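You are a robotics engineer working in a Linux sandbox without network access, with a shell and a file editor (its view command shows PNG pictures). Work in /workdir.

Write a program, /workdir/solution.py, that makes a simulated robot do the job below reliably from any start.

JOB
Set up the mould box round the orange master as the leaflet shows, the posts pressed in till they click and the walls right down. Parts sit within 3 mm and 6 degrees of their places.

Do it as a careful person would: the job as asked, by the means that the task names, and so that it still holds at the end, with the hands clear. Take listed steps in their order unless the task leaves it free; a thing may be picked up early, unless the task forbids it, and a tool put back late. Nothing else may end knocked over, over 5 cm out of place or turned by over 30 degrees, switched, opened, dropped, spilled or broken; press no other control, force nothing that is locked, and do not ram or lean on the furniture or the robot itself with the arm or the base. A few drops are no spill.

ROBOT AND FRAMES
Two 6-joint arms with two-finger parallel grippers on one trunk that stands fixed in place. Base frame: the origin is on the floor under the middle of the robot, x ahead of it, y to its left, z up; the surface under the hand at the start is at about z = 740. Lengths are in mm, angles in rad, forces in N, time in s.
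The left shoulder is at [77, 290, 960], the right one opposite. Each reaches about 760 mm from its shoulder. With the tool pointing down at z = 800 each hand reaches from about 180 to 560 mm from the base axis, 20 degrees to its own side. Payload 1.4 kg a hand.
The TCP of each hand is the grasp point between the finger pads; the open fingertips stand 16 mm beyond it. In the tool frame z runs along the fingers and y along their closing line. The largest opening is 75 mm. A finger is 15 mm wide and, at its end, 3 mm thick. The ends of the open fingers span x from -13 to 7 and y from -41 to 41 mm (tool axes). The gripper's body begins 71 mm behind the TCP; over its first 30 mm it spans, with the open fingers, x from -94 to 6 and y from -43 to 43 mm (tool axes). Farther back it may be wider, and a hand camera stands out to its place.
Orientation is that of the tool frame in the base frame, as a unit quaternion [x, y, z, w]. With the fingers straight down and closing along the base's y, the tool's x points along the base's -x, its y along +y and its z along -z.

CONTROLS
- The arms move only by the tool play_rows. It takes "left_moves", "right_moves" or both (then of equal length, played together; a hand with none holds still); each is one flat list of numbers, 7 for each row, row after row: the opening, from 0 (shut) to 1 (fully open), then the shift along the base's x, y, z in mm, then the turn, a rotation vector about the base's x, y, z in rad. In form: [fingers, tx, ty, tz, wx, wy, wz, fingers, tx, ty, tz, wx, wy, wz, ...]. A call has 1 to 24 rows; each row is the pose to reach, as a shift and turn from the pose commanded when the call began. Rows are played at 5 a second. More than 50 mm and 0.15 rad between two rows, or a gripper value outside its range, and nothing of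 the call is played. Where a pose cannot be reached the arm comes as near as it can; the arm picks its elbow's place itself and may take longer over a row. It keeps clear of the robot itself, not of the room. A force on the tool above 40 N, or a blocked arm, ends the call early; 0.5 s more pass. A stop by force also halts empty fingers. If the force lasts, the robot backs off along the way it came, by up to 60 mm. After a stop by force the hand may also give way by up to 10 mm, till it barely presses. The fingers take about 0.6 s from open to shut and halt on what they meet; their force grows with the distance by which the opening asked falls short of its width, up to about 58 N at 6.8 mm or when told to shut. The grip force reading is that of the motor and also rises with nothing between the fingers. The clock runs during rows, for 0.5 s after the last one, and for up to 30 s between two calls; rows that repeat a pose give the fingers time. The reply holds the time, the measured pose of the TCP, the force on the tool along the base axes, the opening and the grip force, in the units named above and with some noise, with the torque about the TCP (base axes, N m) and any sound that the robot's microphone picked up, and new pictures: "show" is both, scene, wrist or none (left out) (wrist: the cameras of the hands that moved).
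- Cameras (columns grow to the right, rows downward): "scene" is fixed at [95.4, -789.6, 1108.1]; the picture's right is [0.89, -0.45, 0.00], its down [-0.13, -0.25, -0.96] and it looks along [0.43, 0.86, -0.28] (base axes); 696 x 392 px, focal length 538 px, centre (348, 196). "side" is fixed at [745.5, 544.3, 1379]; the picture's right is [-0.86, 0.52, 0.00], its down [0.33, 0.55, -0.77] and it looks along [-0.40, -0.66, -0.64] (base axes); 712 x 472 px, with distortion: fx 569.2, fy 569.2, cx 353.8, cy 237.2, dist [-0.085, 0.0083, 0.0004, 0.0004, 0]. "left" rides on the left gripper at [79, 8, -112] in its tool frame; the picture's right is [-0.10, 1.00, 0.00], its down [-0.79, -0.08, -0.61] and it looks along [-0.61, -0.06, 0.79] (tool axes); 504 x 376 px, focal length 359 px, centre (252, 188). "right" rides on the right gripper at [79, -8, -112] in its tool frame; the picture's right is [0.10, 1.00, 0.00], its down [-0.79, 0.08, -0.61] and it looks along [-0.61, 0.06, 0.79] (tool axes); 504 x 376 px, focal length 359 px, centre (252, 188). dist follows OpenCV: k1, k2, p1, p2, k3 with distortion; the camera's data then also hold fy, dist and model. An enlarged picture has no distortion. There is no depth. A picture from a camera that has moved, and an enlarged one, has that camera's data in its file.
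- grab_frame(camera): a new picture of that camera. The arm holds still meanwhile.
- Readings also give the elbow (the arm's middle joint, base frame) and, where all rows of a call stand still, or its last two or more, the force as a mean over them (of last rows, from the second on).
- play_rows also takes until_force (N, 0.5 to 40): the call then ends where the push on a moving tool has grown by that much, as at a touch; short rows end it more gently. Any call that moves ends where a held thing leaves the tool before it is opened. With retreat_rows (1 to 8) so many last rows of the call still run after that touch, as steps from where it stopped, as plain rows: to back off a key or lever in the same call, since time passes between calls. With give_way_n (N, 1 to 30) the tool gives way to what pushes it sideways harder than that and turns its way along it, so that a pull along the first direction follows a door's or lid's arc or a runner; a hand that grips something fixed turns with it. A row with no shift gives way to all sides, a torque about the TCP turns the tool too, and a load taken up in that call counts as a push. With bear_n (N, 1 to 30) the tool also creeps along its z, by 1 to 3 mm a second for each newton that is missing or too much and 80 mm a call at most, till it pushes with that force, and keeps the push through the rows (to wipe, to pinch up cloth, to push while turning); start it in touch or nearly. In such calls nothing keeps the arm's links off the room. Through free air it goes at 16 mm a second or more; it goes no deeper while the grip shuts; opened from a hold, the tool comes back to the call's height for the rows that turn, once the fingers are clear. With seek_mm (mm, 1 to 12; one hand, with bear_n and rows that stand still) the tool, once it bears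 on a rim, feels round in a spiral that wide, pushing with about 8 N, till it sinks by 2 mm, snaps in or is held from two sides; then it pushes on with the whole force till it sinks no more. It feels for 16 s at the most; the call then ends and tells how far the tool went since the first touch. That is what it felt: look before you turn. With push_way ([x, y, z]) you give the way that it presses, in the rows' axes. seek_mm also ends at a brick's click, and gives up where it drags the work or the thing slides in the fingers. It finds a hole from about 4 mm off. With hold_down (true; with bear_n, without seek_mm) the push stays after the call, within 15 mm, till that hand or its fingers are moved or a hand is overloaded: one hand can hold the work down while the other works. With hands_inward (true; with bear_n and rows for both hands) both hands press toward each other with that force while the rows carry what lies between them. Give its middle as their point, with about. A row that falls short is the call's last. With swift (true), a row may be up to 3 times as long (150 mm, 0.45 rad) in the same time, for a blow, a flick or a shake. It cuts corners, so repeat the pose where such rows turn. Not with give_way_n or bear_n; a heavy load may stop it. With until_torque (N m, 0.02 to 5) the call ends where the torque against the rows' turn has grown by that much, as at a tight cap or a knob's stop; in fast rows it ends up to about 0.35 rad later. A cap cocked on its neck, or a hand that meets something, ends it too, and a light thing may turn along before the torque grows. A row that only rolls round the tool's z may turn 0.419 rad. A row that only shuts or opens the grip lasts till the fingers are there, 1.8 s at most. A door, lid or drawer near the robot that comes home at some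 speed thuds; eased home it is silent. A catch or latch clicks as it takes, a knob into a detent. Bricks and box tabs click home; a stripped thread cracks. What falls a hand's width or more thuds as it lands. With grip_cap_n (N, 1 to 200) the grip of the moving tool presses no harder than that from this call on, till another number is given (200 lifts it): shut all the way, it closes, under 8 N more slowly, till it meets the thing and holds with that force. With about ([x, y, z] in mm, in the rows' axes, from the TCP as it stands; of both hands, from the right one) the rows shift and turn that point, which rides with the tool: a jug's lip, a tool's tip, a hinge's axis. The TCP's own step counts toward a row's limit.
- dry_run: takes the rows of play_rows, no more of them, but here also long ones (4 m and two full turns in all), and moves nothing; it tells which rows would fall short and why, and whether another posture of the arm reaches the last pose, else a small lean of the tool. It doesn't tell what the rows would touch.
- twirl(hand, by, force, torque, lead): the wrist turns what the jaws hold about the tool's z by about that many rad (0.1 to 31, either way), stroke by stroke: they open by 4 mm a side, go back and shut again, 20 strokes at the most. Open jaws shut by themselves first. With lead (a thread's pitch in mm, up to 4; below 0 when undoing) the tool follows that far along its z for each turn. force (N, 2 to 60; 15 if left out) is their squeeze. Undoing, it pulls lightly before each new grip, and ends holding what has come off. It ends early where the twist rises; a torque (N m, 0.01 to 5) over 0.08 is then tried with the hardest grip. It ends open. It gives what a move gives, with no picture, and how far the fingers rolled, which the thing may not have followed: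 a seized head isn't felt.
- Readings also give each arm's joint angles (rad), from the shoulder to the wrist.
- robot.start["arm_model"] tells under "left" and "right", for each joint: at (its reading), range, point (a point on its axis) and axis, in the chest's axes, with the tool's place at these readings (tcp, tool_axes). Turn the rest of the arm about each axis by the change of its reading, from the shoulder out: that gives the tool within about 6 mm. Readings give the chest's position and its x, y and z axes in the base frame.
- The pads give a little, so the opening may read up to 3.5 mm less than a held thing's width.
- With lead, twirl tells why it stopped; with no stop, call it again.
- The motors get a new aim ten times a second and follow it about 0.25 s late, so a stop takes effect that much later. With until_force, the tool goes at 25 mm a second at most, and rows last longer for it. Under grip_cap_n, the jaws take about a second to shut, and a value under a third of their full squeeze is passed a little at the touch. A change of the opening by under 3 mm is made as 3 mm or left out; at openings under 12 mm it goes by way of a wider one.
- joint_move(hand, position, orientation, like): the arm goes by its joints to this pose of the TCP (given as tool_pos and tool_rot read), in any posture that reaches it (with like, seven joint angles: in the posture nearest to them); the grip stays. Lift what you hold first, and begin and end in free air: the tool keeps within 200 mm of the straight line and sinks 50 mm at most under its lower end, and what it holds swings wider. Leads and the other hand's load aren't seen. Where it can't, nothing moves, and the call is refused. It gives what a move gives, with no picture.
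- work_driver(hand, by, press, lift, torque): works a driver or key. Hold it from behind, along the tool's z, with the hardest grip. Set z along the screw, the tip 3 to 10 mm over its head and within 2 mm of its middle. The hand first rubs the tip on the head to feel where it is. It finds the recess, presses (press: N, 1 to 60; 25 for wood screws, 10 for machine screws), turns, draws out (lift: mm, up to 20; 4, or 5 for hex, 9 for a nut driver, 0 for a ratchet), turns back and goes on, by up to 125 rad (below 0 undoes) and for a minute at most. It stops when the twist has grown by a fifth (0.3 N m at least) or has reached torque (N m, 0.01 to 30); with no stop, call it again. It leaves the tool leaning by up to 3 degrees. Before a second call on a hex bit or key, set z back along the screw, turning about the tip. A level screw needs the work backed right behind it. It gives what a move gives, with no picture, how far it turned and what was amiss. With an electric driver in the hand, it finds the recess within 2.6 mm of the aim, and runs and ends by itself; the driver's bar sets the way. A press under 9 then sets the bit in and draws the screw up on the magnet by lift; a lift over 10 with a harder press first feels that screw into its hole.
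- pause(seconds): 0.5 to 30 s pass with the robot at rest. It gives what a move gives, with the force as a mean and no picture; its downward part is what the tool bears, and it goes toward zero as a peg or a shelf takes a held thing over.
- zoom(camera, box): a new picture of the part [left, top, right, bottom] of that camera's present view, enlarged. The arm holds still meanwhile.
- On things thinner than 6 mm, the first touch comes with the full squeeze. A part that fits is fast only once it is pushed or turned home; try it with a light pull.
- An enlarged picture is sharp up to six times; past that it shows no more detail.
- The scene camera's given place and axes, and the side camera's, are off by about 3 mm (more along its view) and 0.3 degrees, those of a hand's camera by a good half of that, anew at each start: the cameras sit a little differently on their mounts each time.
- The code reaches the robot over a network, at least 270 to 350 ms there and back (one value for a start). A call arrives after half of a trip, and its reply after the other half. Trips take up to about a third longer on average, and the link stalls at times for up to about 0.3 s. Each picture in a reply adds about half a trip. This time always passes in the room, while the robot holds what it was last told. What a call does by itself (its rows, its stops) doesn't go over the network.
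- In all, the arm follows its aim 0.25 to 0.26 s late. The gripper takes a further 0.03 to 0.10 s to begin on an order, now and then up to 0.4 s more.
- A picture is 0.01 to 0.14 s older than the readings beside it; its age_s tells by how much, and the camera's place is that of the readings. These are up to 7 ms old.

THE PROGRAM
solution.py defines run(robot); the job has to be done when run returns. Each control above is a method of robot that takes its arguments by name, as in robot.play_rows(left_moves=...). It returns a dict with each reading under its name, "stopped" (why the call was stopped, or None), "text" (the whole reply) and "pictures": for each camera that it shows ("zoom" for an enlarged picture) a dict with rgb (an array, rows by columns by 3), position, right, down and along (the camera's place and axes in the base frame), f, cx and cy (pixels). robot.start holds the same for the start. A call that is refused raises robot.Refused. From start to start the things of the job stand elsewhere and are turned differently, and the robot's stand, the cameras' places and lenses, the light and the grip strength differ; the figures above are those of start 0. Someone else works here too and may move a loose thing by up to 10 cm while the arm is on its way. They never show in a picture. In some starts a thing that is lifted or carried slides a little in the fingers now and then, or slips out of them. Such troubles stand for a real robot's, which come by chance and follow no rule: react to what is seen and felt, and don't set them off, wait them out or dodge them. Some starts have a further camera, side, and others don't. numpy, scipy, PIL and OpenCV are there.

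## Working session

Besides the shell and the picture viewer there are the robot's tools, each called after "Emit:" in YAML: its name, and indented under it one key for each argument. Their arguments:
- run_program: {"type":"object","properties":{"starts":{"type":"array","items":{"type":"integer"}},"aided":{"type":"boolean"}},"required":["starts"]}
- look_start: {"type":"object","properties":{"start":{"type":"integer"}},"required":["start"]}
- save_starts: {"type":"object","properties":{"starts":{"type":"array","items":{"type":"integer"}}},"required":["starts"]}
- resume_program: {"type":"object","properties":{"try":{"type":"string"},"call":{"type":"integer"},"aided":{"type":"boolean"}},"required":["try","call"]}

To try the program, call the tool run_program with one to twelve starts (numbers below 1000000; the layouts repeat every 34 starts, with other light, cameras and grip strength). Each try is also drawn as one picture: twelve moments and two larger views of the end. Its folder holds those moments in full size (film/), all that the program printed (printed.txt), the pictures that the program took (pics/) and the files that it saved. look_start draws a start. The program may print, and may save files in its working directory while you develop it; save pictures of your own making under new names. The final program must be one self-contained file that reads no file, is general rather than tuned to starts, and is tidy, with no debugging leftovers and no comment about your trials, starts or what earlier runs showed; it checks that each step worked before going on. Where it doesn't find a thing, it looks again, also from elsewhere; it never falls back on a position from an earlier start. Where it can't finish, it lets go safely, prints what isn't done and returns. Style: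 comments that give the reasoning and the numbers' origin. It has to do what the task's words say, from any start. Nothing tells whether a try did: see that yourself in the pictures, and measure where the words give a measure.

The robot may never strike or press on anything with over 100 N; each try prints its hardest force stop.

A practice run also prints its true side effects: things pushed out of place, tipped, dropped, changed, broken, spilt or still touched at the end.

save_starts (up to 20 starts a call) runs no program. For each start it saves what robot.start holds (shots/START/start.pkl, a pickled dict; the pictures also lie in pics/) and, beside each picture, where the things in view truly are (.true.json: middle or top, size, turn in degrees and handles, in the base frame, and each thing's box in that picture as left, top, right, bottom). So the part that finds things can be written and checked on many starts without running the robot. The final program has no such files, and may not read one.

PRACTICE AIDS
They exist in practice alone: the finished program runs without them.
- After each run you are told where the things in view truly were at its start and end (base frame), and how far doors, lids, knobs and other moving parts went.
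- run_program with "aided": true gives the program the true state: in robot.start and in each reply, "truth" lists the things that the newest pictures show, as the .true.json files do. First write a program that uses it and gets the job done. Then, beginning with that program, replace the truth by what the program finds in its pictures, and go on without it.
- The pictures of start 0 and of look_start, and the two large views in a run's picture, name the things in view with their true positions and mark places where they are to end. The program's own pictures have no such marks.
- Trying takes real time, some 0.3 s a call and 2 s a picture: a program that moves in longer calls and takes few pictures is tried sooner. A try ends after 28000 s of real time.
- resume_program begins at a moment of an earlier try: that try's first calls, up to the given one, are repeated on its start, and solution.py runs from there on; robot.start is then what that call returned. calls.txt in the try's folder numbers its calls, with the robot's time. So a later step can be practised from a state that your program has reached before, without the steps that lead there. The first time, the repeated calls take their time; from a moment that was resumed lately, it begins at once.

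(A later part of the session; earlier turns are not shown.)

```bash
cd /workdir; cat src/f_arm.py; cat src/dev_log.py
```

```text
# ---------------------------------------------------------------- moving an arm

class Trouble(Exception):
    """A move didn't go as planned; the job looks again and makes a new plan."""


class Moved(Trouble):
    """The things aren't as they were last seen, and have to be found anew."""


class Stopped(Trouble):
    """The robot ended a move early: by force, or to keep clear of itself."""


class Arm:
    """One arm. Its commands are kept as joint angles, since friction and give are the joints' own."""
    # Figures of this robot's joints. A sliding joint stops LAG short of its aim, give or take SCATTER.
    LAG = np.array([0.26, 0.78, 0.45, 0.36, 0.36, 0.32]) * DEG
    SCATTER = np.array([0.12, 0.25, 0.3, 0.2, 0.15, 0.15]) * DEG
    STIFFNESS = np.array([75, 75, 75, 11, 11, 11]) * 1000.0        # N mm per rad that the aim lies off
    GAINS = np.array([-0.55, 0, -0.5, -0.9, -0.2, 0]) * DEG     # play and sag, see Kinematics.errors

    def __init__(self, robot, side):
        self.robot, self.side = robot, side
        self.motors = Kinematics(robot.start, side)                 # as the robot reckons
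        self.true = Kinematics(robot.start, side, self.GAINS)       # with the errors that the pictures show
        self.solve = self.true.inverse
        self.held, self.in_hand, self.snapped = None, None, False
        self.shunned = []           # tool poses at which something has gone wrong
        self.far = 625.0            # nothing is mapped beyond this x: the leaflet may stand there, leaning back 1 in 2
        # Where it waits: beside the robot and high up, out of the other arm's way.
        outward = np.sign(self.true.origin[1])
        self.berth = self.solve(pose(rot_z(0.5 * outward) @ np.diag([-1.0, 1, -1]), [290, 440 * outward, 960]))[0][0]
        self.read(robot.start)
        self.aim, self.aim_known, self.opening = self.q, False, 75.0
        self.lens = View(robot.start["pictures"][side])
        read_tool = pose(Rotation.from_quat(robot.start[side + "_tool_rot"]).as_matrix(), robot.start[side + "_tool_pos"])
        self.given_mount = self.mount = inv(read_tool) @ self.lens.pose

    def read(self, reply):
        self.q = np.array(reply[self.side + "_joint angles"])[Kinematics.USED]
        self.width = reply[self.side + "_gripper_width"]
        self.snapped |= "snap" in reply.get("text", "")

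    @property
    def tool(self):
        return self.true.forward(self.q)

    @property
    def part(self):
        return self.tool @ self.in_hand

    def play(self, aims):
        """Plays joint aims, one a row; steps near a row's limits of 50 mm and 0.15 rad are split."""
        rows = []
        # The elbow may be led a little past its least bend, but no aim may lie outside a joint's range.
        low = self.motors.low.copy()
        low[2] = Kinematics.LEAST_BEND - np.arctan2(*Kinematics.FORE) + np.pi / 2 - 0.03
        aims = np.clip(aims, low + 0.005, self.motors.high - 0.005)
        for a, b in zip([self.aim, *aims], aims):
            shift, turn = gap(self.motors.forward(a), self.motors.forward(b))
            n = 1 + int(max(np.linalg.norm(shift) / 46, np.linalg.norm(turn) / 0.14))
            rows += list(np.linspace(a, b, n + 1)[1:])
        for first in range(0, len(rows), 24):
            start, some = self.motors.forward(self.aim), rows[first:first + 24]
            moves = [float(v) for T in self.motors.chain(some)[0] for v in np.r_[self.opening / 75, np.r_[gap(start, T)]]]
            reply = self.robot.play_rows(**{self.side + "_moves": moves})
            self.read(reply)
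            stopped = reply["stopped"] or "out of reach" in reply["text"] and "a row was out of reach"
            if stopped:
                # The robot has set its own aim near where the arm stands.
                self.aim, self.aim_known = self.q, False
            else:
                self.aim = some[-1]
            # The thinnest part reads 3.8 mm.
            if self.held and self.width < 2:
                thing = self.let_go()
                thing.astray = True
                raise Moved("the %s slipped out" % thing.kind.name)
            if stopped:
                raise Stopped("the %s arm stopped: %s" % (self.side, stopped))

    def let_go(self):
        """Leaves the held thing on the books where it is now."""
        thing, self.held.T, self.held = self.held, self.part, None
        return thing

    def take_aim(self):
        """In free air, before fine work: rows are relative to the robot's aim, which only joint_move sets outright.

        The robot moves that aim itself at a stop, and by some millimetres at times on long ways.
        """
        T = self.motors.forward(self.aim)
        try:
            self.read(self.robot.joint_move(hand=self.side, position=T[:3, 3].tolist(),
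                                            orientation=Rotation.from_matrix(T[:3, :3]).as_quat().tolist(),
                                            like=np.insert(self.aim, 2, 0).tolist()))
            self.aim_known = True
        except self.robot.Refused:
            pass

    def leaning(self, point, force):
        """How far the aims must lie beyond the joints for a point of the hand to bear down with this force.

        The robot calls an arm blocked if a joint lies 0.16 rad off its aim. A slanting push spares a slanting wrist.
        """
        forces = np.array([(x, y, -force) for x in range(-8, 9) for y in range(-8, 9)])
        leans = forces @ self.true.jacobian(self.q, point)[:3] / self.STIFFNESS
        return leans[np.argmin(np.hypot(*forces[:, :2].T) + 300 * np.maximum(np.abs(leans).max(1) - 0.125, 0))]

    def follow(self, path, step=40.0, lean=0.0):
        """Goes along joint angles (n, 6) at about `step` mm a row, each aim led by its joint's lag and by `lean`."""
        path = np.vstack([self.q, path])
        tools = self.true.chain(path)[0]
        turns = np.linalg.norm(np.diff(path, axis=0), axis=1)
        way = np.r_[0, np.cumsum(np.maximum(np.linalg.norm(np.diff(tools[:, :3, 3], axis=0), axis=1), 300 * turns) + 1e-6)]
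        n = int(np.ceil(way[-1] / step)) + 2
        # Three rows each to speed up and to slow down, so that the soft joints don't swing.
        speed = np.minimum(np.minimum(np.arange(n) + 1, n - np.arange(n)), 3.0)
        stops = np.r_[0, np.cumsum(speed)] * way[-1] / speed.sum()
        rows = np.stack([np.interp(stops, way, joint) for joint in path.T], 1)
        aims, lead, turned = [], np.zeros(6), rows[0]
        for row in rows[1:]:
            # A joint that has hardly anywhere to go is left sticking where it is.
            going = np.abs(row - turned) > 0.15 * DEG
            lead, turned = np.where(going, np.sign(row - turned) * self.LAG, lead), np.where(going, row, turned)
            aims.append(row + lead + lean)
        self.play(aims + aims[-1:] * 2)         # the arm needs 0.9 s to come to rest

    def line(self, start, end):
        """Joint angles along the straight way between two tool poses."""
        return self.solve([between(start, end, s) for s in np.linspace(0, 1, 9)[1:]])[0]

    def straight(self, goal, step=20.0, lean=0.0):
        self.follow(self.line(self.tool, goal), step, lean)

    def rise(self, height, step=20.0):
        self.straight(shifted(self.tool, height * UP), step)

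    def lowest(self, tools):
        """How high the hand and what it holds are at their lowest, less the rise of the robot's platform or of the leaflet."""
        points = np.vstack(hand_solids(self.opening) + ([apply(self.in_hand, self.held.kind.corners)] if self.held else []))
        world = points @ tools[:, :3, :3].transpose(0, 2, 1) + tools[:, None, :3, 3]
        x, z = world[:, :, 0], world[:, :, 2]
        return (z - np.clip(3.5 * (195 - x), 0, 70) - np.maximum(2 * (x - self.far) - 70, 0)).min(1)

    def lifted(self, q, height):
        """The same postures, raised as far as needed to clear a height; at full reach they come inward."""
        tools = self.true.chain(q)[0]
        for _ in range(3):
            tools[:, 2, 3] += np.maximum(height - self.lowest(self.true.chain(q)[0]), 0)
            q = self.solve(tools)[0]
        return q

    def above(self, tool, height):
        """A tool pose, raised as far as needed to clear a height."""
        return self.true.forward(self.lifted(self.solve(tool)[0], height))

    def clear_of(self, height, step=12.0):
        """Straight up till the hand and what it holds are over a height."""
        self.straight(self.true.forward(self.lifted(self.q, height)), step)

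    def travel(self, goal, height):
        """Up to a height that clears the things, across by the joints, and down to the goal."""
        if not self.aim_known:
            self.clear_of(height, 20)
            self.take_aim()
        across = self.lifted(np.linspace(*self.lifted(np.vstack([self.q, self.solve(goal)[0]]), height), 25), height)
        first, last = self.true.chain(across[[0, -1]])[0]
        self.follow(np.vstack([self.line(self.tool, first), across, self.line(last, goal)]))
        self.aim_known &= np.abs(self.aim - self.q).max() < 2.5 * DEG      # thrice the greatest lag

    def nudge(self, errors):
        """One small move that makes errors(q) least; a joint that moves lands a little off, so few are moved."""
        now = errors(self.q)
        slopes = np.stack([(errors(self.q + 1e-3 * e) - now) / 1e-3 for e in np.eye(6)], 1)
        best, least = np.zeros(6), np.inf
        for moved in np.array(list(product((False, True), repeat=6))[1:]):
            A = slopes[:, moved]
            turn = np.linalg.solve(A.T @ A + np.eye(moved.sum()) / (6 * DEG) ** 2, -A.T @ now)
            cost = ((now + A @ turn) ** 2).sum() + ((A * self.SCATTER[moved]) ** 2).sum()
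            if cost < least:
                best, least = np.zeros(6), cost
                best[moved] = turn
        aim = self.q + best + np.sign(best) * self.LAG
        # A joint that stuck though it was asked the same way before is asked a little harder.
        stuck = np.sign(best) * (self.aim - aim) > -0.1 * DEG
        self.play([np.where(stuck & (best != 0), self.aim + np.sign(best) * 0.15 * DEG, aim)] * 3)

    def settle(self, errors, tries):
        """Nudges till no error is over 1; tells whether that was reached."""
        for _ in range(tries):
            if np.abs(errors(self.q)).max() < 1:
                return True
            self.robot.note("nudge", errors(self.q))  #DEV
            self.nudge(errors)
        return np.abs(errors(self.q)).max() < 1

    def sunk(self, q, point, depth):
        """The joint angles at which the shoulder alone has lowered a point (tool axes) by `depth`."""
        rate = self.true.jacobian(q, apply(self.true.forward(q), point))[2, 1]
        return q - np.eye(6)[1] * depth / rate

    def sink(self, point, depth):
        """Lowers by the shoulder alone: the other joints stick, so the way is an arc that is known exactly."""
        goal = self.aim.copy()
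        goal[1] = self.sunk(self.q, point, depth)[1] + self.LAG[1]
        self.play([*np.linspace(self.aim, goal, 6)[1:], goal, goal])

    def relax(self):
        """Takes the aim back to where the arm stands, so that it won't jump when the fingers open."""
        self.play([*np.linspace(self.aim, self.q, 4)[1:], self.q])

    def grip(self, opening):
        self.opening = opening
        self.play([self.aim])

    def aimed(self, target, azimuth, slant, distance, roll=0.0):
        """Tool pose that shows the target clear of the fingers, in the middle of the picture's upper half."""
        ray = unit(self.mount[:3, :3] @ [0, -0.24, 1])
        R = rot_z(azimuth) @ rot([0, np.arcsin(-ray[0]) - slant * DEG, 0]) @ np.diag([-1.0, 1, -1]) @ rot(roll * DEG * ray)
        return pose(R, target - R @ (self.mount[:3, 3] + distance * ray))

    def facing(self, height, target, distance, turn=0.0, slant=0.0, roll=0.0):
        """Tool pose within reach that shows the target, with the hand above a height (None if there is none).

        It looks `turn` degrees aside from the shoulder's line, from at least that distance and `slant` off the vertical.
        """
        azimuth = np.arctan2(*(target - self.true.origin)[1::-1]) + turn * DEG
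        for steep, back in sorted(product(np.arange(slant, 70, 5), range(0, 200, 20)), key=lambda way: way[0] + way[1] / 5):
            T = self.aimed(target, azimuth, steep, distance + back, roll)
            if self.solve(T)[1][0] > 0.05 and self.lowest(T[None])[0] > height:
                return T
        return None

    def body(self, q):
        """Balls (middles, radii) that hold the arm and its hand in each of these postures."""
        tools, joints, _ = self.true.chain(q)
        links = np.concatenate([np.linspace(joints[:, k], joints[:, k + 1], 7) for k in (1, 2, 3)]).reshape(-1, 3)
        hand = np.vstack([apply(T, hand_points(75)[0][::25]) for T in tools])
        return np.vstack([links, hand]), np.r_[np.full(len(links), 60.0), np.full(len(hand), 12.0)]

    def sees(self, tools, points):
        """For each tool pose the share of the points that lie in the camera's picture; a grazing sight counts less."""
        cameras = tools @ self.mount
        rays = points - cameras[:, None, :3, 3]
        steep = np.clip(-2 * unit(rays)[:, :, 2], 0, 1) ** 2
        return (self.lens.inside(self.lens.pixels(rays @ cameras[:, :3, :3]), 8) * steep).mean(1)

    def view(self, picture):
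        """The picture, with the camera where it truly is."""
        view = View(picture)
        view.q = self.motors.inverse(view.pose @ inv(self.given_mount))[0][0]
        view.tool = self.true.forward(view.q)
        view.side = self.side  #DEV
        view.pose = view.tool @ self.mount
        # The fingers recede behind their pads, so a thin wall shows between them to its far end.
        view.covers = [(hand_shape(round(max(self.width + 1, 9))), view.tool, 0.0 if self.held else 1.5)]
        return view

    def picture(self):
        return self.view(self.robot.grab_frame(camera=self.side)["pictures"][self.side])

    def zoom(self, points, most=4.0):
        """An enlarged picture that holds the points, as far as the camera sees them."""
        self.lens.pose, size = self.tool @ self.mount, self.lens.size
        pixels = np.clip(self.lens.project(points), 0, size)
        share = np.clip(((np.ptp(pixels, axis=0) + 24) / size).max(), 1 / most, 1)
        if share > 0.85:
            return self.picture()
        corner = np.clip((pixels.min(0) + pixels.max(0) - share * size) / 2, 0, (1 - share) * size)
        box = [int(v) for v in (*corner, *(corner + share * size))]
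        return self.view(self.robot.zoom(camera=self.side, box=box)["pictures"]["zoom"])

    def find_mount(self, view):
        """The open fingers show how far the camera sits from its given place. Tells whether they did."""
        view.covers = []
        T, support = fit([(view, [])], finger_edges(), view.tool, (2, 2, 2, 0.15, 0.15, 0.15), 5, view.tool[:3, :3])
        if support > 0.6:
            self.mount = pose(None, -(inv(view.tool) @ T)[:3, 3]) @ self.mount
        return support > 0.6

# ---------------------------------------------------------------- development only
import pickle, hashlib, time as _time, traceback, signal, threading, os, sys
WALL_LIMIT = globals().get("WALL_LIMIT", 600)
CPU_GAP_LIMIT = 200
def _strip(r):
    out = dict(r)
    out["pictures"] = {c: dict(p, rgb=hashlib.md5(np.ascontiguousarray(p["rgb"]).tobytes()).hexdigest()) for c, p in (r.get("pictures") or {}).items()}
    return out
class Watchdog(BaseException):
    pass
class Logged:
    def __init__(self, robot):
        self.r = robot; self.start = robot.start; self.Refused = robot.Refused
        self.log = [("start", {}, _strip(robot.start))]
        self.notes = []; self.t0 = _time.time(); self.cpu = _time.process_time(); self.wait = {}
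    def note(self, *a):
        self.notes.append((len(self.log) - 1,) + a)
    def __getattr__(self, name):
        f = getattr(self.r, name)
        def call(**kw):
            t = _time.time()
            if t - self.t0 > WALL_LIMIT: raise Watchdog("wall limit")
            try:
                r = f(**kw)
            except self.Refused as e:
                self.log.append((name, kw, {"refused": str(e)})); raise
            finally:
                self.cpu = _time.process_time()
            w = self.wait.setdefault(name, [0, 0.0]); w[0] += 1; w[1] = round(w[1] + _time.time() - t, 1)
            self.log.append((name, kw, _strip(r)))
            return r
        return call
    def save(self):
        pickle.dump({"log": self.log, "notes": self.notes}, open("log.pkl", "wb"))
_run = run
def run(robot):
    global LOG
    L = LOG = Logged(robot)
    t0 = _time.process_time()
    done = threading.Event(); main = threading.main_thread().ident
    def guard():
        while not done.wait(5):
            if _time.process_time() - L.cpu > CPU_GAP_LIMIT or _time.time() - L.t0 > WALL_LIMIT + 90:
                print("WATCHDOG"); traceback.print_stack(sys._current_frames()[main], file=sys.stdout); L.save(); sys.stdout.flush(); os._exit(1)
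    threading.Thread(target=guard, daemon=True).start()
    try:
        _run(L)
    except Watchdog as e:
        print("WATCHDOG", e)
    finally:
        done.set(); L.save()
        print("cpu %.0f s, wall %.0f s, %d calls" % (_time.process_time() - t0, _time.time() - L.t0, len(L.log) - 1), L.wait)
```

```bash
cd /workdir; cat src/e_plan.py
```

```text
# ---------------------------------------------------------------- where the hand fits

# Costs weigh risks against each other: about 1 for an easy pose, 4 where the hand has but a millimetre of room
# or a joint is near its limit, and infinite for what can't be done.
ROOM = 10.0         # more room than this makes no difference
PLAYS = (9, 4)      # gap between each open finger and the part: as wanted, and in a tight spot


def clearance(tools, width, things):
    """For each tool pose the least room (mm) between the hand and things or furniture."""
    points, keep_off = hand_points(int(width))
    top = max([TABLE] + [apply(thing.T, thing.kind.corners)[:, 2].max() for thing in things]) + ROOM
    room = np.full(len(tools), ROOM)
    for first in range(0, len(tools), 200):
        some = tools[first:first + 200]
        world = (points @ some[:, :3, :3].transpose(0, 2, 1) + some[:, None, :3, 3]).astype(np.float32)
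        x, z = world[:, :, 0], world[:, :, 2]
        platform = np.maximum(x - 186, z - 910)       # the robot's own ends at x 160, z 890, and it keeps off by itself
        least = (np.minimum(z - TABLE, platform) - keep_off).min(1)
        which, point = np.nonzero((z < top) & (least > -ROOM)[:, None])
        low = world[which, point]
        for thing in things:
            reach = np.linalg.norm(thing.kind.corners - thing.kind.middle, axis=1).max() + ROOM
            near = ((low - thing.middle.astype(np.float32)) ** 2).sum(1) < reach ** 2
            if near.any():
                np.minimum.at(least, which[near], thing.distance(low[near]) - keep_off[point[near]])
        room[first:first + 200] = np.minimum(least, ROOM)
    return room


def tool_costs(arm, tools, width, things, rise, sight=None, spare=0.03):
    """How awkward each tool pose is (inf: impossible), and the opening to use.

    The tool must be able to rise straight by `rise`, and from up there its camera should show the points in `sight`.
    Each joint keeps `spare` rad off its limit.
    """
    raised = tools.copy()
    raised[:, 2, 3] += rise
    q, margin = arm.solve(tools)
    margin = np.minimum(margin, arm.solve(raised)[1])
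    # Past 60 degrees the wrist's yaw nears the posture where pitch and roll are one axis.
    able = np.flatnonzero((margin > spare) & (tools[:, 2, 2] < -0.4) & (np.abs(q[:, 4] - np.pi / 2) < 1.1))
    costs, openings, shut = np.full(len(tools), np.inf), np.zeros(len(tools)), np.zeros(len(tools))
    # The open fingers may straddle something that they would meet as they shut.
    shut[able] = clearance(tools[able], width, things)
    able = able[shut[able] > -1]
    for play, extra in zip(PLAYS, (0, 1)):
        opening = min(width + 2 * play, 75)
        room = np.minimum(clearance(tools[able], opening, things), shut[able])
        cost = extra + 4 / np.maximum(room, 1) + 8 * np.maximum(1 - room, 0) + 0.12 / np.clip(margin[able], 0.03, 0.5)
        cost[room <= -1] = np.inf
        better = cost < costs[able]
        costs[able[better]], openings[able[better]] = cost[better], opening
        able = able[room < np.minimum(shut[able], ROOM / 2)]
    # Within 30 mm and 13 degrees of a pose that has failed, the same may well happen again.
    for T in arm.shunned:
        alike = (tools[:, :3, :3] * T[:3, :3]).sum((1, 2)) > 1 + 2 * np.cos(13 * DEG)
        costs += 2.5 * (alike & (np.linalg.norm(tools[:, :3, 3] - T[:3, 3], axis=1) < 30))
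    if sight is not None:
        costs += 0.15 / (arm.sees(raised, sight) + 0.01)
    return costs, openings


def grip_costs(arm, kind, poses, things, rise, wanted=None, sight=None):
    """For each of the part's poses and each way to hold it: the cost, tool pose and opening of its best like turn."""
    tools = np.asarray(poses)[:, None, None] @ kind.turns[None, None] @ kind.holds[None, :, None]
    costs, openings = np.full(tools.shape[:3], np.inf), np.zeros(tools.shape[:3])
    for width in np.unique(kind.widths):
        some = (kind.widths == width) & (True if wanted is None else wanted)
        if some.any():
            found = tool_costs(arm, tools[:, some].reshape(-1, 4, 4), width, things, rise, sight)
            costs[:, some], openings[:, some] = (a.reshape(len(tools), -1, len(kind.turns)) for a in found)
    i, j = np.indices(costs.shape[:2])
    best = costs.argmin(2)
    return costs[i, j, best], tools[i, j, best], openings[i, j, best]


# ---------------------------------------------------------------- what to move next

LIFT = 16.0         # straight up by this much, a part is free of its holder
HOVER = 7.0         # the gap at which a part is lined up over its lead-in: two of the joints' jerks
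AWKWARD = 8.0       # from this cost on, a move is weighed against laying the part down and taking it anew


class Move:
    """One arm takes a thing by one of its holds and sets it down at a goal: a place on the plate, or on the table.

    With no goal it only takes it.
    """

    def __init__(self, cost, arm, thing, hold_index, tool, opening, goal=None, place=None):
        self.cost, self.arm, self.thing, self.tool, self.opening = cost, arm, thing, tool, opening
        self.goal, self.place = goal, place
        kind, self.grip = thing.kind, inv(thing.T) @ tool
        self.settled, self.width = kind.holds[kind.settled[hold_index]], kind.widths[kind.settled[hold_index]]
        # The normal of the faces that are gripped, in the thing's axes.
        self.across = (self.grip @ inv(kind.holds[hold_index]) @ self.settled)[:3, 1]


def pick_costs(arm, kind, poses, things, wanted=None):
    """As grip_costs, for taking the part: with the holds' own costs."""
    costs, tools, openings = grip_costs(arm, kind, poses, things, LIFT, wanted)
    # Gripped askew, the bridge swings round on the table, and shouldn't sweep anything along.
    for i, j in np.argwhere(np.isfinite(costs) & ~kind.square) if kind is BRIDGE else []:
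        swung = apply(tools[i, j] @ inv(kind.holds[kind.settled[j]]), kind.shape.points)
        if swung[:, 0].max() > arm.far + 15 or any(thing.distance(swung).min() < 4 for thing in things):
            costs[i, j] += AWKWARD
    return costs + kind.costs, tools, openings


def landmarks(plate):
    """Points all over the plate's top: the more of them a picture holds, the better it tells the plate's place."""
    return apply(plate.T, [(x, y, PLATE_TOP) for x in range(-80, 81, 20) for y in range(-66, 67, 22)])


def put_costs(arm, kind, poses, things, wanted, plate=None):
    """For each pose, on the plate if that is given, and each hold by which the thing was taken: the cost of setting it there."""
    rise, sight = (kind.entry + HOVER, landmarks(plate)) if plate else (LIFT, None)
    settled = np.isin(np.arange(len(wanted)), kind.settled[wanted])
    return grip_costs(arm, kind, poses, things, rise, settled, sight)[0][:, kind.settled]


def end_costs(arm, kind, things, plate, places):
    """For each hold that lies flat on the pads: the least cost of building the part in at one of the places."""
    return np.where(kind.square, put_costs(arm, kind, plate.T @ places, things, kind.square, plate).min(0), np.inf)


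def free_spots(things, size, bare):
    """Points of the table that were seen to be bare and where a thing of this radius has room, roomiest first."""
    spots = np.array([(x, y, TABLE + 8) for x in range(250, 600, 35) for y in range(-260, 430, 35)])
    room = np.min([thing.distance(spots) for thing in things], 0) - size
    order = np.argsort(-np.minimum(room, 45) + 0.02 * np.hypot(spots[:, 0] - 420, spots[:, 1]))
    return (spot * [1, 1, 0] for spot in spots[order[room[order] > 14]] if bare(spot, size + 8))


def direct_moves(arms, things, part, plate, places):
    """The cheapest move of a part to each of the places that it can be brought to."""
    kind, others, moves = part.kind, [thing for thing in things if thing is not part], []
    for arm in arms:
        (picks,), (tools,), (openings,) = pick_costs(arm, kind, [part.T], others)
        for costs, place in zip(picks + put_costs(arm, kind, plate.T @ places, others, np.isfinite(picks), plate), places):
            best = costs.argmin()
            if np.isfinite(costs[best]):
                moves.append(Move(costs[best], arm, part, best, tools[best], openings[best], plate.T @ place, place))
    return moves


def stopovers(arms, things, kind, plate, places, bare):
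    """For one free spot after another: the ways to rest a part there, and what it costs to bring it on to one of the places."""
    ends = [end_costs(arm, kind, things, plate, places) for arm in arms]
    rest = next(T for T in kind.rests if apply(T, kind.corners)[:, 2].min() < TABLE + 1.5)
    yaws = [0] if kind.round else np.arange(0, 360 if rest[2, 2] < 0.5 else 180, 20)
    for spot in islice(free_spots(things, np.hypot(*apply(rest, kind.corners)[:, :2].T).max(), bare), 80):
        poses = np.array([pose(rot_z(yaw * DEG), spot) @ rest for yaw in yaws])
        onward = np.min([(pick_costs(arm, kind, poses, things, np.isfinite(end))[0] + end).min(1)
                         for arm, end in zip(arms, ends)], 0)
        if np.isfinite(onward).any():
            yield poses[np.isfinite(onward)], onward[np.isfinite(onward)]


def detour(arms, things, part, plate, places, bare):
    """The cheapest move that lays a part down where it can be taken anew and brought to one of the places, or None."""
    kind, others, best = part.kind, [thing for thing in things if thing is not part], None
    picks = [(arm, *(a[0] for a in pick_costs(arm, kind, [part.T], others))) for arm in arms]
    picks = [pick for pick in picks if np.isfinite(pick[1]).any()]
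    for tried, (poses, onward) in enumerate(stopovers(arms, others, kind, plate, places, bare) if picks else []):
        if best is not None and tried > 24:
            break
        for arm, costs, tools, openings in picks:
            costs = costs + put_costs(arm, kind, poses, others, np.isfinite(costs)) + onward[:, None]
            i, j = np.unravel_index(costs.argmin(), costs.shape)
            if costs[i, j] < (best.cost if best else np.inf):
                best = Move(costs[i, j], arm, part, j, tools[j], openings[j], poses[i])
    return best


def cheapest_move(arms, things, parts, plate, places, bare):
    """The cheapest move of one of these like parts to, or toward, one of the places; or None."""
    best = min((move for part in parts for move in direct_moves(arms, things, part, plate, places)),
               key=lambda move: move.cost, default=None)
    # A wall stood on the table is easily knocked over, so it makes no stopover.
    if (best is None or best.cost > AWKWARD) and parts[0].kind not in (WHITE, BLUE):
        for part in parts:
            move = detour(arms, things, part, plate, places, bare)
            if move and move.cost + 2 < (best.cost if best else np.inf):
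                return move
    return best


def pick_up(arms, things, parts, plate, places):
    """The cheapest way to take one of the parts at all, best so that the other hand can take it over and build it in; or None."""
    moves = []
    for part, (arm, other) in product(parts, (arms, arms[::-1])):
        kind, others = part.kind, [thing for thing in things if thing is not part]
        (costs,), (tools,), (openings,) = pick_costs(arm, kind, [part.T], others)
        order = np.argsort(costs)[:np.isfinite(costs).sum()]
        order = order[np.sort(np.unique(kind.settled[order], return_index=True)[1])]
        if len(order):
            ends = end_costs(other, kind, others, plate, places) + kind.costs
            k, total = handy(arm, other, kind, kind.settled[order], costs[order], ends)
            moves.append(Move(total, arm, part, order[k], tools[order[k]], openings[order[k]]))
    return min(moves, key=lambda move: move.cost, default=None)


def first_of_two(arms, things, parts, plate, places):
    """Of two like parts and two places, the direct move that is cheapest together with the one that must follow; or None."""
    def total(move):
        after = [thing for thing in things if thing is not move.thing] + [Thing(move.thing.kind, move.goal)]
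        left = places[[not np.array_equal(place, move.place) for place in places]]
        following = direct_moves(arms, after, parts[move.thing is parts[0]], plate, left)
        return move.cost + min([other.cost for other in following] + [3 * AWKWARD])
    return min((move for part in parts for move in direct_moves(arms, things, part, plate, places)), key=total, default=None)


def next_move(arms, things, parts, plate, places, bare):
    """The move to make next for one of these like parts, or None."""
    kind, hardness = parts[0].kind, []
    if kind in (WHITE, BLUE) and len(parts) == len(places) == 2:
        return first_of_two(arms, things, parts, plate, places) or pick_up(arms, things, parts, plate, places)
    standing = [part for part in parts if not part.lying]
    for i, place in enumerate(places):
        filled = [thing for thing in things if thing not in parts] + [Thing(kind, plate.T @ T) for T in np.delete(places, i, 0)]
        hardness.append(min((end_costs(arm, kind, filled, plate, place[None]) + kind.costs).min() for arm in arms))
    # The place that would be hardest to get at once the others are filled goes first.
    for i in np.argsort(hardness)[::-1] if standing else []:
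        move = cheapest_move(arms, things, standing, plate, places[i:i + 1], bare)
        if move:
            return move
    # A lying post is first stood loosely in whichever socket suits a slanting hand, and taken on from there.
    return cheapest_move(arms, things, parts, plate, places, bare) or pick_up(arms, things, parts, plate, places)


# ---------------------------------------------------------------- from hand to hand

def backed(tools, by=70.0):
    """Tool poses drawn back along the fingers, far enough to be clear of a part that they held."""
    return tools @ pose(None, [0, 0, -by])


def spacing(arm, q, other, other_q):
    """The least gap between the two arms, over these postures of each."""
    (points, sizes), (balls, radii) = arm.body(q), other.body(other_q)
    return (np.linalg.norm(points[:, None] - balls, axis=2) - sizes[:, None] - radii).min()


def takeovers(kind, in_hand, width, order):
    """The holds in this order by which a second hand keeps clear of the one that holds the part, as they come and go.

    Gives each hold's index, its tool pose in the first hand's tool axes, and the opening to come with.
    """
    hand = hand_shape(min(round(width) + 12, 75), True)
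    for i, turn in product(order, kind.turns[::1 + kind.round]):
        T, opening = in_hand @ turn @ kind.holds[i], min(int(kind.widths[i]) + 2 * PLAYS[0], 75)
        points, keep_off = hand_points(opening)
        on_the_way = T, backed(T, 25), backed(T, 50), shifted(T, 25 * UP), shifted(T, 50 * UP)
        if all((hand.distance(apply(U, points)) - keep_off).min() > 3 for U in on_the_way):
            yield i, T, opening


def mid_air_costs(arm, tools):
    """How awkward it is to come to each tool pose along the fingers, which shouldn't point upward."""
    q, margin = arm.solve(tools)
    margin = np.minimum(margin, arm.solve(backed(tools))[1])
    able = (margin > 0.08) & (np.abs(q[:, 4] - np.pi / 2) < 1.0) & (tools[:, 2, 2] < 0.1)
    return np.where(able, 0.3 / np.clip(margin, 0.08, 0.6) + tools[:, 2, 2], np.inf)


def offers(giver, in_hand, width, taker, kind, worth):
    """The ways to pass on a part that is held thus, cheapest first; `worth` is what each hold will cost the taker afterwards.

    Gives the cost, the giver's tool pose, and the index of the taker's hold, its tool pose and its opening.
    """
    # Poses are drawn by chance from the space that both arms reach, high over the things.
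    tools = np.tile(np.eye(4), (12000, 1, 1))
    tools[:, :3, :3] = Rotation.random(len(tools), 0).as_matrix()
    middles = np.random.default_rng(0).uniform([340, -120, TABLE + 200], [520, 120, TABLE + 280], (len(tools), 3))
    tools[:, :3, 3] = middles - tools[:, :3, :3] @ apply(in_hand, kind.middle)
    own = mid_air_costs(giver, tools)
    tools, own, found, offered = tools[np.isfinite(own)], own[np.isfinite(own)], [], set()
    for i, T, opening in takeovers(kind, in_hand, width, np.flatnonzero(np.isfinite(worth) & kind.square)):
        costs = own + mid_air_costs(taker, tools @ T) + worth[i]
        found += [(costs[k], tools[k], i, tools[k] @ T, opening) for k in np.argsort(costs)[:4] if np.isfinite(costs[k])]
    for cost, tool, i, taking, opening in sorted(found, key=lambda offer: offer[0]):
        (given, gone), (taken, coming) = giver.solve([tool, backed(tool)])[0], taker.solve([taking, backed(taking)])[0]
        # At the meeting itself the balls that stand for the hands may overlap.
        if (i not in offered and spacing(giver, given, taker, taken) > -25
                and spacing(giver, given, taker, np.linspace(coming, taker.berth, 8)) > 0
                and spacing(taker, taken, giver, np.linspace(gone, giver.berth, 8)) > 0):
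            offered.add(i)
            yield cost, tool, i, taking, opening


def handy(giver, taker, kind, holds, costs, ends):
    """Which of these holds, cheapest first, is best for passing the part to a hand that builds it in; and the whole cost."""
    totals = []
    for i, cost in islice(zip(holds, costs), 60 if np.isfinite(ends).any() else 1):
        totals.append(cost + next(offers(giver, inv(kind.holds[i]), kind.widths[i], taker, kind, ends), [5 * AWKWARD])[0])
        if totals[-1] < cost + AWKWARD:
            break
    return np.argmin(totals), min(totals)


def meeting(giver, taker, things, plate, places):
    """Where the giver should hold its part out, and the taker's move; or None."""
    thing, kind, others = giver.held, giver.held.kind, [thing for thing in things if thing is not giver.held]
    back, ends = (end_costs(arm, kind, others, plate, places) for arm in (giver, taker))
    offer = next(offers(giver, giver.in_hand, giver.width, taker, kind, ends + kind.costs), None)
    if offer is None:
        # A hand that can't build the part in holds it out in its turn.
        interim = list(offers(giver, giver.in_hand, giver.width, taker, kind, 5 * AWKWARD + kind.costs))
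        if not interim:
            return None
        costs, _, holds, _, _ = zip(*interim)
        offer = interim[handy(taker, giver, kind, holds, costs, back + kind.costs)[0]]
    cost, tool, i, taking, opening = offer
    thing.T = tool @ giver.in_hand
    return tool, Move(cost, taker, thing, i, taking, opening)
```

```bash
cd /workdir; cat src/d_find.py; ls runs | tail -30; cat nl.py tr.py; cat exp13.py
```

```text
# ---------------------------------------------------------------- finding things

# Least and greatest tints (see View.tints) of each colour, as measured under varied light.
COLOURS = {"metal": ((-0.25, 0.07, -0.35), (0.02, 0.40, 0.7)),
           "white": ((-0.20, 0.09, -0.45), (-0.02, 0.35, 0.6)),
           "dark": ((-0.25, 0.15, -1.1), (-0.05, 0.42, -0.25)),
           "blue": ((-1.0, 0.42, -1.5), (-0.24, 1.2, 0.2)),
           "yellow": ((-0.1, -2.0, -1.0), (0.2, -0.42, 0.3)),
           "orange": ((0.33, -0.8, -1.4), (0.85, -0.06, -0.15)),
           "red": ((0.50, 0.0, -2.0), (2.0, 0.5, -0.4)),
           "brown": ((0.03, -0.25, -0.8), (0.2, -0.02, -0.08))}


def colour_map(view, colour):
    """How well (0 to 1) each pixel has the colour."""
    if colour not in view.maps:
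        low, high = np.array(COLOURS[colour], np.float32)
        off = np.maximum(np.maximum(low - view.tints(), view.tints() - high), 0) / np.float32([0.05, 0.05, 0.15])
        view.maps[colour] = np.exp(-0.5 * (off ** 2).sum(2)) * view.clear()
    return view.maps[colour]


def pixels_at(view, points, spots):
    """Columns and rows of points (n, 3) or (m, n, 3), turned about z and shifted by each of the spots (m, 3: x, y, yaw)."""
    c, s = np.cos(spots[:, 2:]), np.sin(spots[:, 2:])
    x, y, z = np.moveaxis(points, -1, 0)
    x, y = c * x - s * y + spots[:, :1], s * x + c * y + spots[:, 1:2]
    u, v, w = (a * x + b * y + (c * z + d) for a, b, c, d in inv(view.pose)[:3].tolist())
    w = float(view.f) / np.maximum(w, 1)
    return u * w + float(view.centre[0]), v * w + float(view.centre[1])


def lookup(image, u, v):
    return cv2.remap(image, u.astype(np.float32), v.astype(np.float32), cv2.INTER_NEAREST)


def coloured(view, kind, points, spots):
    """At each spot the share of the points in sight that have the kind's colour; less if many are out of sight."""
    u, v = pixels_at(view, points.astype(np.float32), spots)
    return lookup(colour_map(view, kind.colour), u, v).sum(1) / np.maximum(lookup(view.clear(), u, v).sum(1), 0.6 * len(points))


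def colour_share(view, colour, size):
    """The share of the pixels round each, in a square of this size, that have the colour."""
    if (colour, size) not in view.maps:
        view.maps[colour, size] = cv2.blur(colour_map(view, colour), (size, size)) / (cv2.blur(view.clear(), (size, size)) + 0.01)
    return view.maps[colour, size]


@lru_cache(None)
def templates(kind, sunk):
    """A thing's edge points above `sunk` and their directions, as seen from every 15 degrees round its z and every 12 off it."""
    found = np.zeros((24, 15, 2, 72, 3), np.float32)
    for i, j in np.ndindex(*found.shape[:2]):
        eye = kind.middle + rot_z(i * 15 * DEG) @ rot([0, (j + 0.3) * 12 * DEG, 0]) @ (280 * UP)
        points, tangents, weights = kind.shape.edges(eye)
        keep = ~kind.shape.hides(eye, points, -0.12) & (np.abs((unit(points - eye) * tangents).sum(1)) < 0.95)
        share = np.cumsum(weights * keep * (points[:, 2] > sunk))
        some = np.searchsorted(share, (np.arange(72) + 0.5) / 72 * share[-1])
        found[i, j] = points[some], tangents[some]
    return found


def edge_scores(view, kind, rest, spots, blur):
    """For each spot how well the picture has edges where, and as, the thing would show them."""
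    # What stands in a holder shows only above it.
    in_holder = any(rest is T for T in kind.rests) and rest[2, 3] > TABLE + 1.5 and rest[2, 2] > 0.9
    table = templates(kind, TABLE + HOLDER_TOP - rest[2, 3] if in_holder else -np.inf) @ rest[:3, :3].T.astype(np.float32)
    table[:, :, 0] += rest[:3, 3]
    level = (view.pose[0, 3] - spots[:, 0] + 1j * (view.pose[1, 3] - spots[:, 1])) * np.exp(-1j * spots[:, 2])
    x, y, z = (np.c_[level.real, level.imag, np.full(len(spots), view.pose[2, 3] - apply(rest, kind.middle)[2])] @ rest[:3, :3]).T
    round_about, slant = np.round(np.arctan2(y, x) / (15 * DEG)) % 24, np.minimum(np.arctan2(np.hypot(x, y), z) // (12 * DEG), 14)
    points, tangents = np.moveaxis(table[round_about.astype(int), slant.astype(int)], 1, 0)
    (u, v), (u1, v1) = pixels_at(view, points, spots), pixels_at(view, points + tangents, spots)
    layer = np.round(np.arctan2(u - u1, v1 - v) / (np.pi / 8)) % 8
    seen = lookup(view.clear(), u, v)
    found = lookup(view.edge_map(blur).reshape(-1, view.size[0]), u, v + layer * int(view.size[1]))
    return (found * seen).sum(1) / np.maximum(seen.sum(1), 0.8 * seen.shape[1])


def matches(view, kind, rests, centre, radius, slack, most):
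    """For each way to rest, the likeliest poses of things of a kind within `radius` of `centre`: (score, pose), best first.

    Spots are tried every `slack` mm, which is also how far an edge may lie from where it is expected.
    """
    steps = np.arange(-radius, radius + 1, slack)
    grid = np.stack(np.meshgrid(steps, steps), -1).reshape(-1, 2)
    grid = grid[np.hypot(*grid.T) <= radius] + centre[:2]
    scale, found = view.f / (view.pose[2, 3] - TABLE), []
    for T in rests:
        skin, upright = kind.skin(T), abs(T[2, 2]) > 0.999
        size = np.hypot(*apply(T, kind.corners)[:, :2].T).max()
        period = 2 * np.pi / (len(kind.turns) if upright else 1)
        yaws = [0.0] if kind.round and upright else np.linspace(0, period, int(period * size / (1.3 * slack)) + 1, endpoint=False)
        # Colour sifts the spots cheaply: first at the thing's middle, then all over it.
        # A patch of the colour that is far larger than the thing, such as a leaflet, is left out.
        pixels = view.project(np.c_[grid, np.full(len(grid), skin[:, 2].mean())])
        near, far = (sample(colour_share(view, kind.colour, 1 + int(mm * scale)), pixels) for mm in (14, 3.5 * size))
        spots = grid[view.inside(pixels) & (near > 0.25) & (far < 0.7)]
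        spots = np.c_[np.repeat(spots, len(yaws), 0), np.tile(yaws, len(spots))].astype(np.float32)
        for first in range(0, len(spots), 10000):
            some = spots[first:first + 10000]
            colour = coloured(view, kind, skin, some)
            some, colour = some[colour > 0.5], colour[colour > 0.5]
            if len(some):
                scores = edge_scores(view, kind, T, some, int(np.clip(round(0.7 * slack * scale), 1, 8))) * np.sqrt(colour)
                found += [(scores[i], pose(rot_z(some[i, 2]), [*some[i, :2], 0]) @ T) for i in apart(some[:, :2], scores, most)]
    return sorted(found, key=lambda entry: -entry[0])


def search(view, kind, centre, radius, slack, most=6, rests=None):
    """The best match at each of the likeliest places."""
    found = matches(view, kind, rests or kind.rests, centre, radius, slack, most)
    middles = np.array([apply(T, kind.middle)[:2] for _, T in found]).reshape(-1, 2)
    return [found[i] for i in apart(middles, np.array([score for score, _ in found]), most)]


def apart(places, scores, most):
    """Indices of the best scores, each at least 16 mm from a better one; no two parts' middles can be nearer."""
    chosen, scores = [], scores.copy()
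    while len(chosen) < most and len(scores) and scores.max() > 0:
        chosen.append(scores.argmax())
        scores[np.hypot(*(places - places[chosen[-1]]).T) < 16] = 0
    return chosen


def end_for_end(kind, T):
    """Half turns about the middle, after which a part may still look much the same."""
    middles = [kind.middle, 28 * UP] if kind is POST else [kind.middle]       # a post's slotted part has its own
    return [T @ pose(None, middle) @ pose(rot(np.pi * axis)) @ pose(None, -middle)
            for middle in middles for axis in np.eye(3)[:2]]


def triangulate(seen, kind, T, reach):
    """The pose near T that suits pictures from several sides, and how well they bear it out.

    The cameras' places are up to 4 mm off, so the shape finds its own place in each picture and only its turn is shared.
    """
    starts = [(sweep(view, kind.shape, [T], lattice(4, 4, 0) @ view.pose[:3, :3].T, covers, 1) or [T])[0]
              for view, covers in seen]
    sights = [(view, kind.shape, starts[i], covers, [0, i + 1]) for i, (view, covers) in enumerate(seen)]
    middle = apply(T, kind.middle)
    doubts = [doubt(middle, (6, 6, 6, 7, 7, 7))] + [doubt(middle, (2, 2, 2, 0.2, 0.2, 0.2))] * len(seen)
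    (change, *own), supports = fit_together(sights, doubts, reach)
    poses = [shift @ change @ start for shift, start in zip(own, starts)]
    middles = np.array([apply(U, kind.middle) for U in poses])
    rays = unit(middles - [view.pose[:3, 3] for view, _ in seen])
    # The point nearest to all the lines of sight; each picture's own guess of the distance counts a fiftieth.
    across = np.eye(3) - 0.98 * rays[:, :, None] * rays[:, None]
    middle = np.linalg.solve(across.sum(0), np.einsum("nij,nj->i", across, middles))
    T = shifted(change @ T, middle - apply(change @ T, kind.middle))
    miss = np.linalg.norm(np.einsum("nij,nj->ni", across, middles - middle), axis=1).max()
    sunk = TABLE - apply(T, kind.corners)[:, 2].min()
    shares = np.array([shown(view, kind.shape, U, covers) for (view, covers), U in zip(seen, poses)])
    colours = np.array([coloured(view, kind, kind.skin(U), np.zeros((1, 3), np.float32))[0] for (view, _), U in zip(seen, poses)])
    merit = shares @ (supports * np.sqrt(colours)) / max(shares.sum(), 0.4 * len(seen))
    return T, merit - 0.03 * (max(miss - 2.5, 0) + max(sunk - 5, 0))


def locate(seen, kind, centre):
    """The pose of a part that lies anyhow near a point, from pictures of several sides, and how well they bear it out.

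    Each picture's best matches are slid along their line of sight till they suit another picture.
    """
    def best(count):
        return [T for T, _ in sorted(found, key=lambda entry: -entry[1])[:count]]

    found = []
    for view, _ in seen:
        other, covers = max(seen, key=lambda entry: np.linalg.norm(entry[0].pose[:3, 3] - view.pose[:3, 3]))
        for _, T in matches(view, kind, kind.falls(), centre, 45, 4.0, 1)[:12]:
            ray = unit(apply(T, kind.middle) - view.pose[:3, 3])
            slid = sweep(other, kind.shape, [T], np.arange(-40, 41, 2.0)[:, None] * ray, covers, 1)
            found += [triangulate(seen, kind, U, 6) for U in slid]
    found += [triangulate(seen, kind, U, 4) for T in best(4) for U in [T, *end_for_end(kind, T)]]
    found += [triangulate(seen, kind, T, 2.5) for T in best(3)]
    return max(found, key=lambda entry: entry[1], default=(None, 0))
021_start123
021_start129
021_start131
021_start132
021_start134
021_start135
022_start136
022_start137
022_start138
022_start139
022_start140
022_start141
022_start142
022_start143
022_start144
022_start145
022_start146
022_start147
023_start148
023_start149
023_start150
023_start151
023_start152
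023_start153
023_start154
023_start155
023_start156
023_start157
023_start158
023_start159
import sys,pickle,numpy as np
from scipy.spatial.transform import Rotation
np.set_printoptions(precision=1,suppress=True,linewidth=220)
def g(A,B): return np.r_[B[:3,3]-A[:3,3],np.degrees(Rotation.from_matrix(B[:3,:3]@A[:3,:3].T).as_rotvec())]
def d6(v): v=np.array(np.r_[v],float); v[3:]=np.degrees(v[3:]); return v
MID={'post':23.5,'master':16,'white wall':26,'blue wall':26,'bridge':9,'funnel':23}
def terr(D,i,held,P,tool):
    tr=D['log'][i][2].get('truth')
    if not tr or not held: return ()
    T=tool@held[1]; m=T[:3,3]+T[:3,2]*MID[held[0]]
    pl=[t for t in tr if 'base plate' in t['name']]; pa=[t for t in tr if held[0] in t['name'] and 'holder' not in t['name']]
    if not pl or not pa: return ()
    pa=min(pa,key=lambda t:np.linalg.norm(t['centre']-m))
    e=(m-P[:3,3]-[0,0,12])-(np.array(pa['centre'])-pl[0]['centre'])
    R=T[:3,:3] if held[0] in('white wall','blue wall','bridge') else np.eye(3)
    return ('ERR',e@R)
def jerr(D,i,name,T,P):
    """estimate - truth of the part relative to the plate"""
    tr=None
    for j in (i,i-1):
        tr=D['log'][j][2].get('truth')
        if tr and any('base plate' in t['name'] for t in tr) and any(name in t['name'] for t in tr): break
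    if not tr: return ()
    m=T[:3,3]+T[:3,2]*MID[name]
    pl=[t for t in tr if 'base plate' in t['name']]; pa=[t for t in tr if name in t['name'] and 'holder' not in t['name']]
    if not pl or not pa: return ()
    pa=min(pa,key=lambda t:np.linalg.norm(t['centre']-m))
    e=(m-P[:3,3]-[0,0,12])-(np.array(pa['centre'])-pl[0]['centre'])
    R=T[:3,:3] if name in('white wall','blue wall','bridge') else np.eye(3)
    return ('ERR',e@R)
def show(d,lo=0,hi=10**9,only=None,skip=('spot','examine','cand','confirm','holders','things','nudge')):
    D=pickle.load(open(d+'/log.pkl','rb'))
    held=None
    for n in D['notes']:
        i,k=n[:2]; a=n[2:]
        if k=='held': held=(a[1],a[4] if a[2]>0.4 else a[3])
        if k=='move' or k=='placed': held=None
        if not lo<=i<=hi or (k not in only if only else k in skip): continue
        if k=='plate': a=(a[0][0],'%.2f'%a[1],g(a[2],a[3]))
        elif k=='joint': a=(a[0],np.array2string(a[1],precision=2),a[2],g(a[3],a[4]))+jerr(D,i,a[0],a[4],a[5])
        elif k=='held': a=(a[1],'%.2f'%a[2],g(a[3],a[4]))
        elif k=='take': a=(a[0],a[1],g(a[2],a[3]),a[5])
        elif k=='move': a=(a[0],a[1],'%.1f'%a[2],'tilt %.0f'%np.degrees(np.arccos(-a[3][2,2])),None if a[4] is None else a[4][:2,3])
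        elif k in('landed',): a=(d6(a[0]),)
        elif k=='gripped': a=(a[0],d6(a[1]))
        elif k in('sunk0','sunk','pressed','off'): a=(d6(a[0]),)+a[1:]
        elif k=='press':
            r=D['log'][i][2]; sd='left' if 'left_moves' in D['log'][i][1] else 'right'
            a=(a[0],d6(a[1]),r[sd+'_wrist_force'],[l for l in r['text'].split('\n') if 'heard' in l])
        elif k=='placed': a=(a[0],'%.2f'%a[1],d6(a[2]))
        elif k=='cand': a=(a[1],'%.2f %.2f'%a[2:4],a[4][:3,3])
        elif k=='confirm': a=(a[0],'%.2f %.1f'%a[1:3],a[3][:3,3])
        elif k=='check': a=(a[0],a[1],'%.2f %.2f'%a[2:4],d6(a[4]))
        elif k=='fallen?': a=(a[0],'%.2f'%a[1],a[2])
        elif k=='fallen': a=(a[0],'%.2f'%a[1])+((a[2][:3,3],'up',np.round(a[2][2,:3],2).tolist()) if a[2] is not None else ())
        elif k=='pass': a=(a[0],a[1],'%.1f'%a[2],a[3][:3,3],'z',np.round(a[3][:3,2],2).tolist(),'taker z',np.round(a[4][:3,2],2).tolist())
        elif k=='examine': a=(a[0][0],a[1],a[2][:3,3],' '.join('%.2f'%f[1] for f in a[3]),g(a[2],max(a[3],key=lambda f:f[1])[0]))
        print(i,k,*a)
    return D
if __name__=='__main__':
    a=sys.argv[1:]; show(a[0],*[int(x) for x in a[1:3]],only=a[3].split(',') if len(a)>3 else None)
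# tr.py RUN name [lo hi]: truth of things with that name whenever it changes
import sys,pickle,numpy as np
D=pickle.load(open(sys.argv[1]+'/log.pkl','rb')); lo,hi=(int(sys.argv[3]),int(sys.argv[4])) if len(sys.argv)>3 else (0,10**9)
seen=[]
for i,(n,kw,r) in enumerate(D['log']):
    if not lo<=i<=hi: continue
    for t in r.get('truth') or []:
        if sys.argv[2] in t['name'] and 'holder' not in t['name']:
            c=np.r_[t['centre'],t['yaw']/3,t['tilt']/3]
            if not any(np.abs(c-s).max()<1.5 for s in seen): seen.append(c); print(i,t['name'],np.round(t['centre'],1),'yaw',t['yaw'],'tilt',t['tilt'])
WALL_LIMIT = 3000
MISHAPS = 16
# Drill: lets each wall go once on purpose, to practise finding and taking it again.
_build = Job.build_in
DRILL = {}
def _drop(arm, how):
    print("DRILL", arm.held.kind.name, how, apply(arm.part, arm.held.kind.middle).round(), len(arm.robot.log))
    arm.robot.note("drill", arm.held.kind.name, how)
    arm.grip(min(arm.width + 8, 75))
    arm.robot.pause(seconds=0.5)
    arm.grip(0.0)
    arm.play([arm.aim] * 2)
def build_in(self, arm, place):
    if not DRILL:
        DRILL["rng"] = np.random.default_rng(int(abs(self.robot.start["left_tool_pos"][0] * 1000 + self.robot.start["right_tool_pos"][1] * 77)) + 5)
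    rng, kind = DRILL["rng"], arm.held.kind
    key = kind.name, len(self.free_places(kind))
    if kind in (WHITE, BLUE) and key not in DRILL:
        DRILL[key] = True
        if rng.random() < 0.75:
            arm.rise(rng.uniform(2, 40)); _drop(arm, "lift")
        else:
            turn, _ = self.best_turn(arm, self.plate.T @ place, True)
            q = arm.solve(self.tool_at(arm, place @ turn, 60))[0][0]
            self.travel(arm, arm.true.forward(arm.lifted(arm.q + rng.uniform(0.05, 0.6) * (q - arm.q), self.height()))); _drop(arm, "way")
    _build(self, arm, place)
Job.build_in = build_in
```

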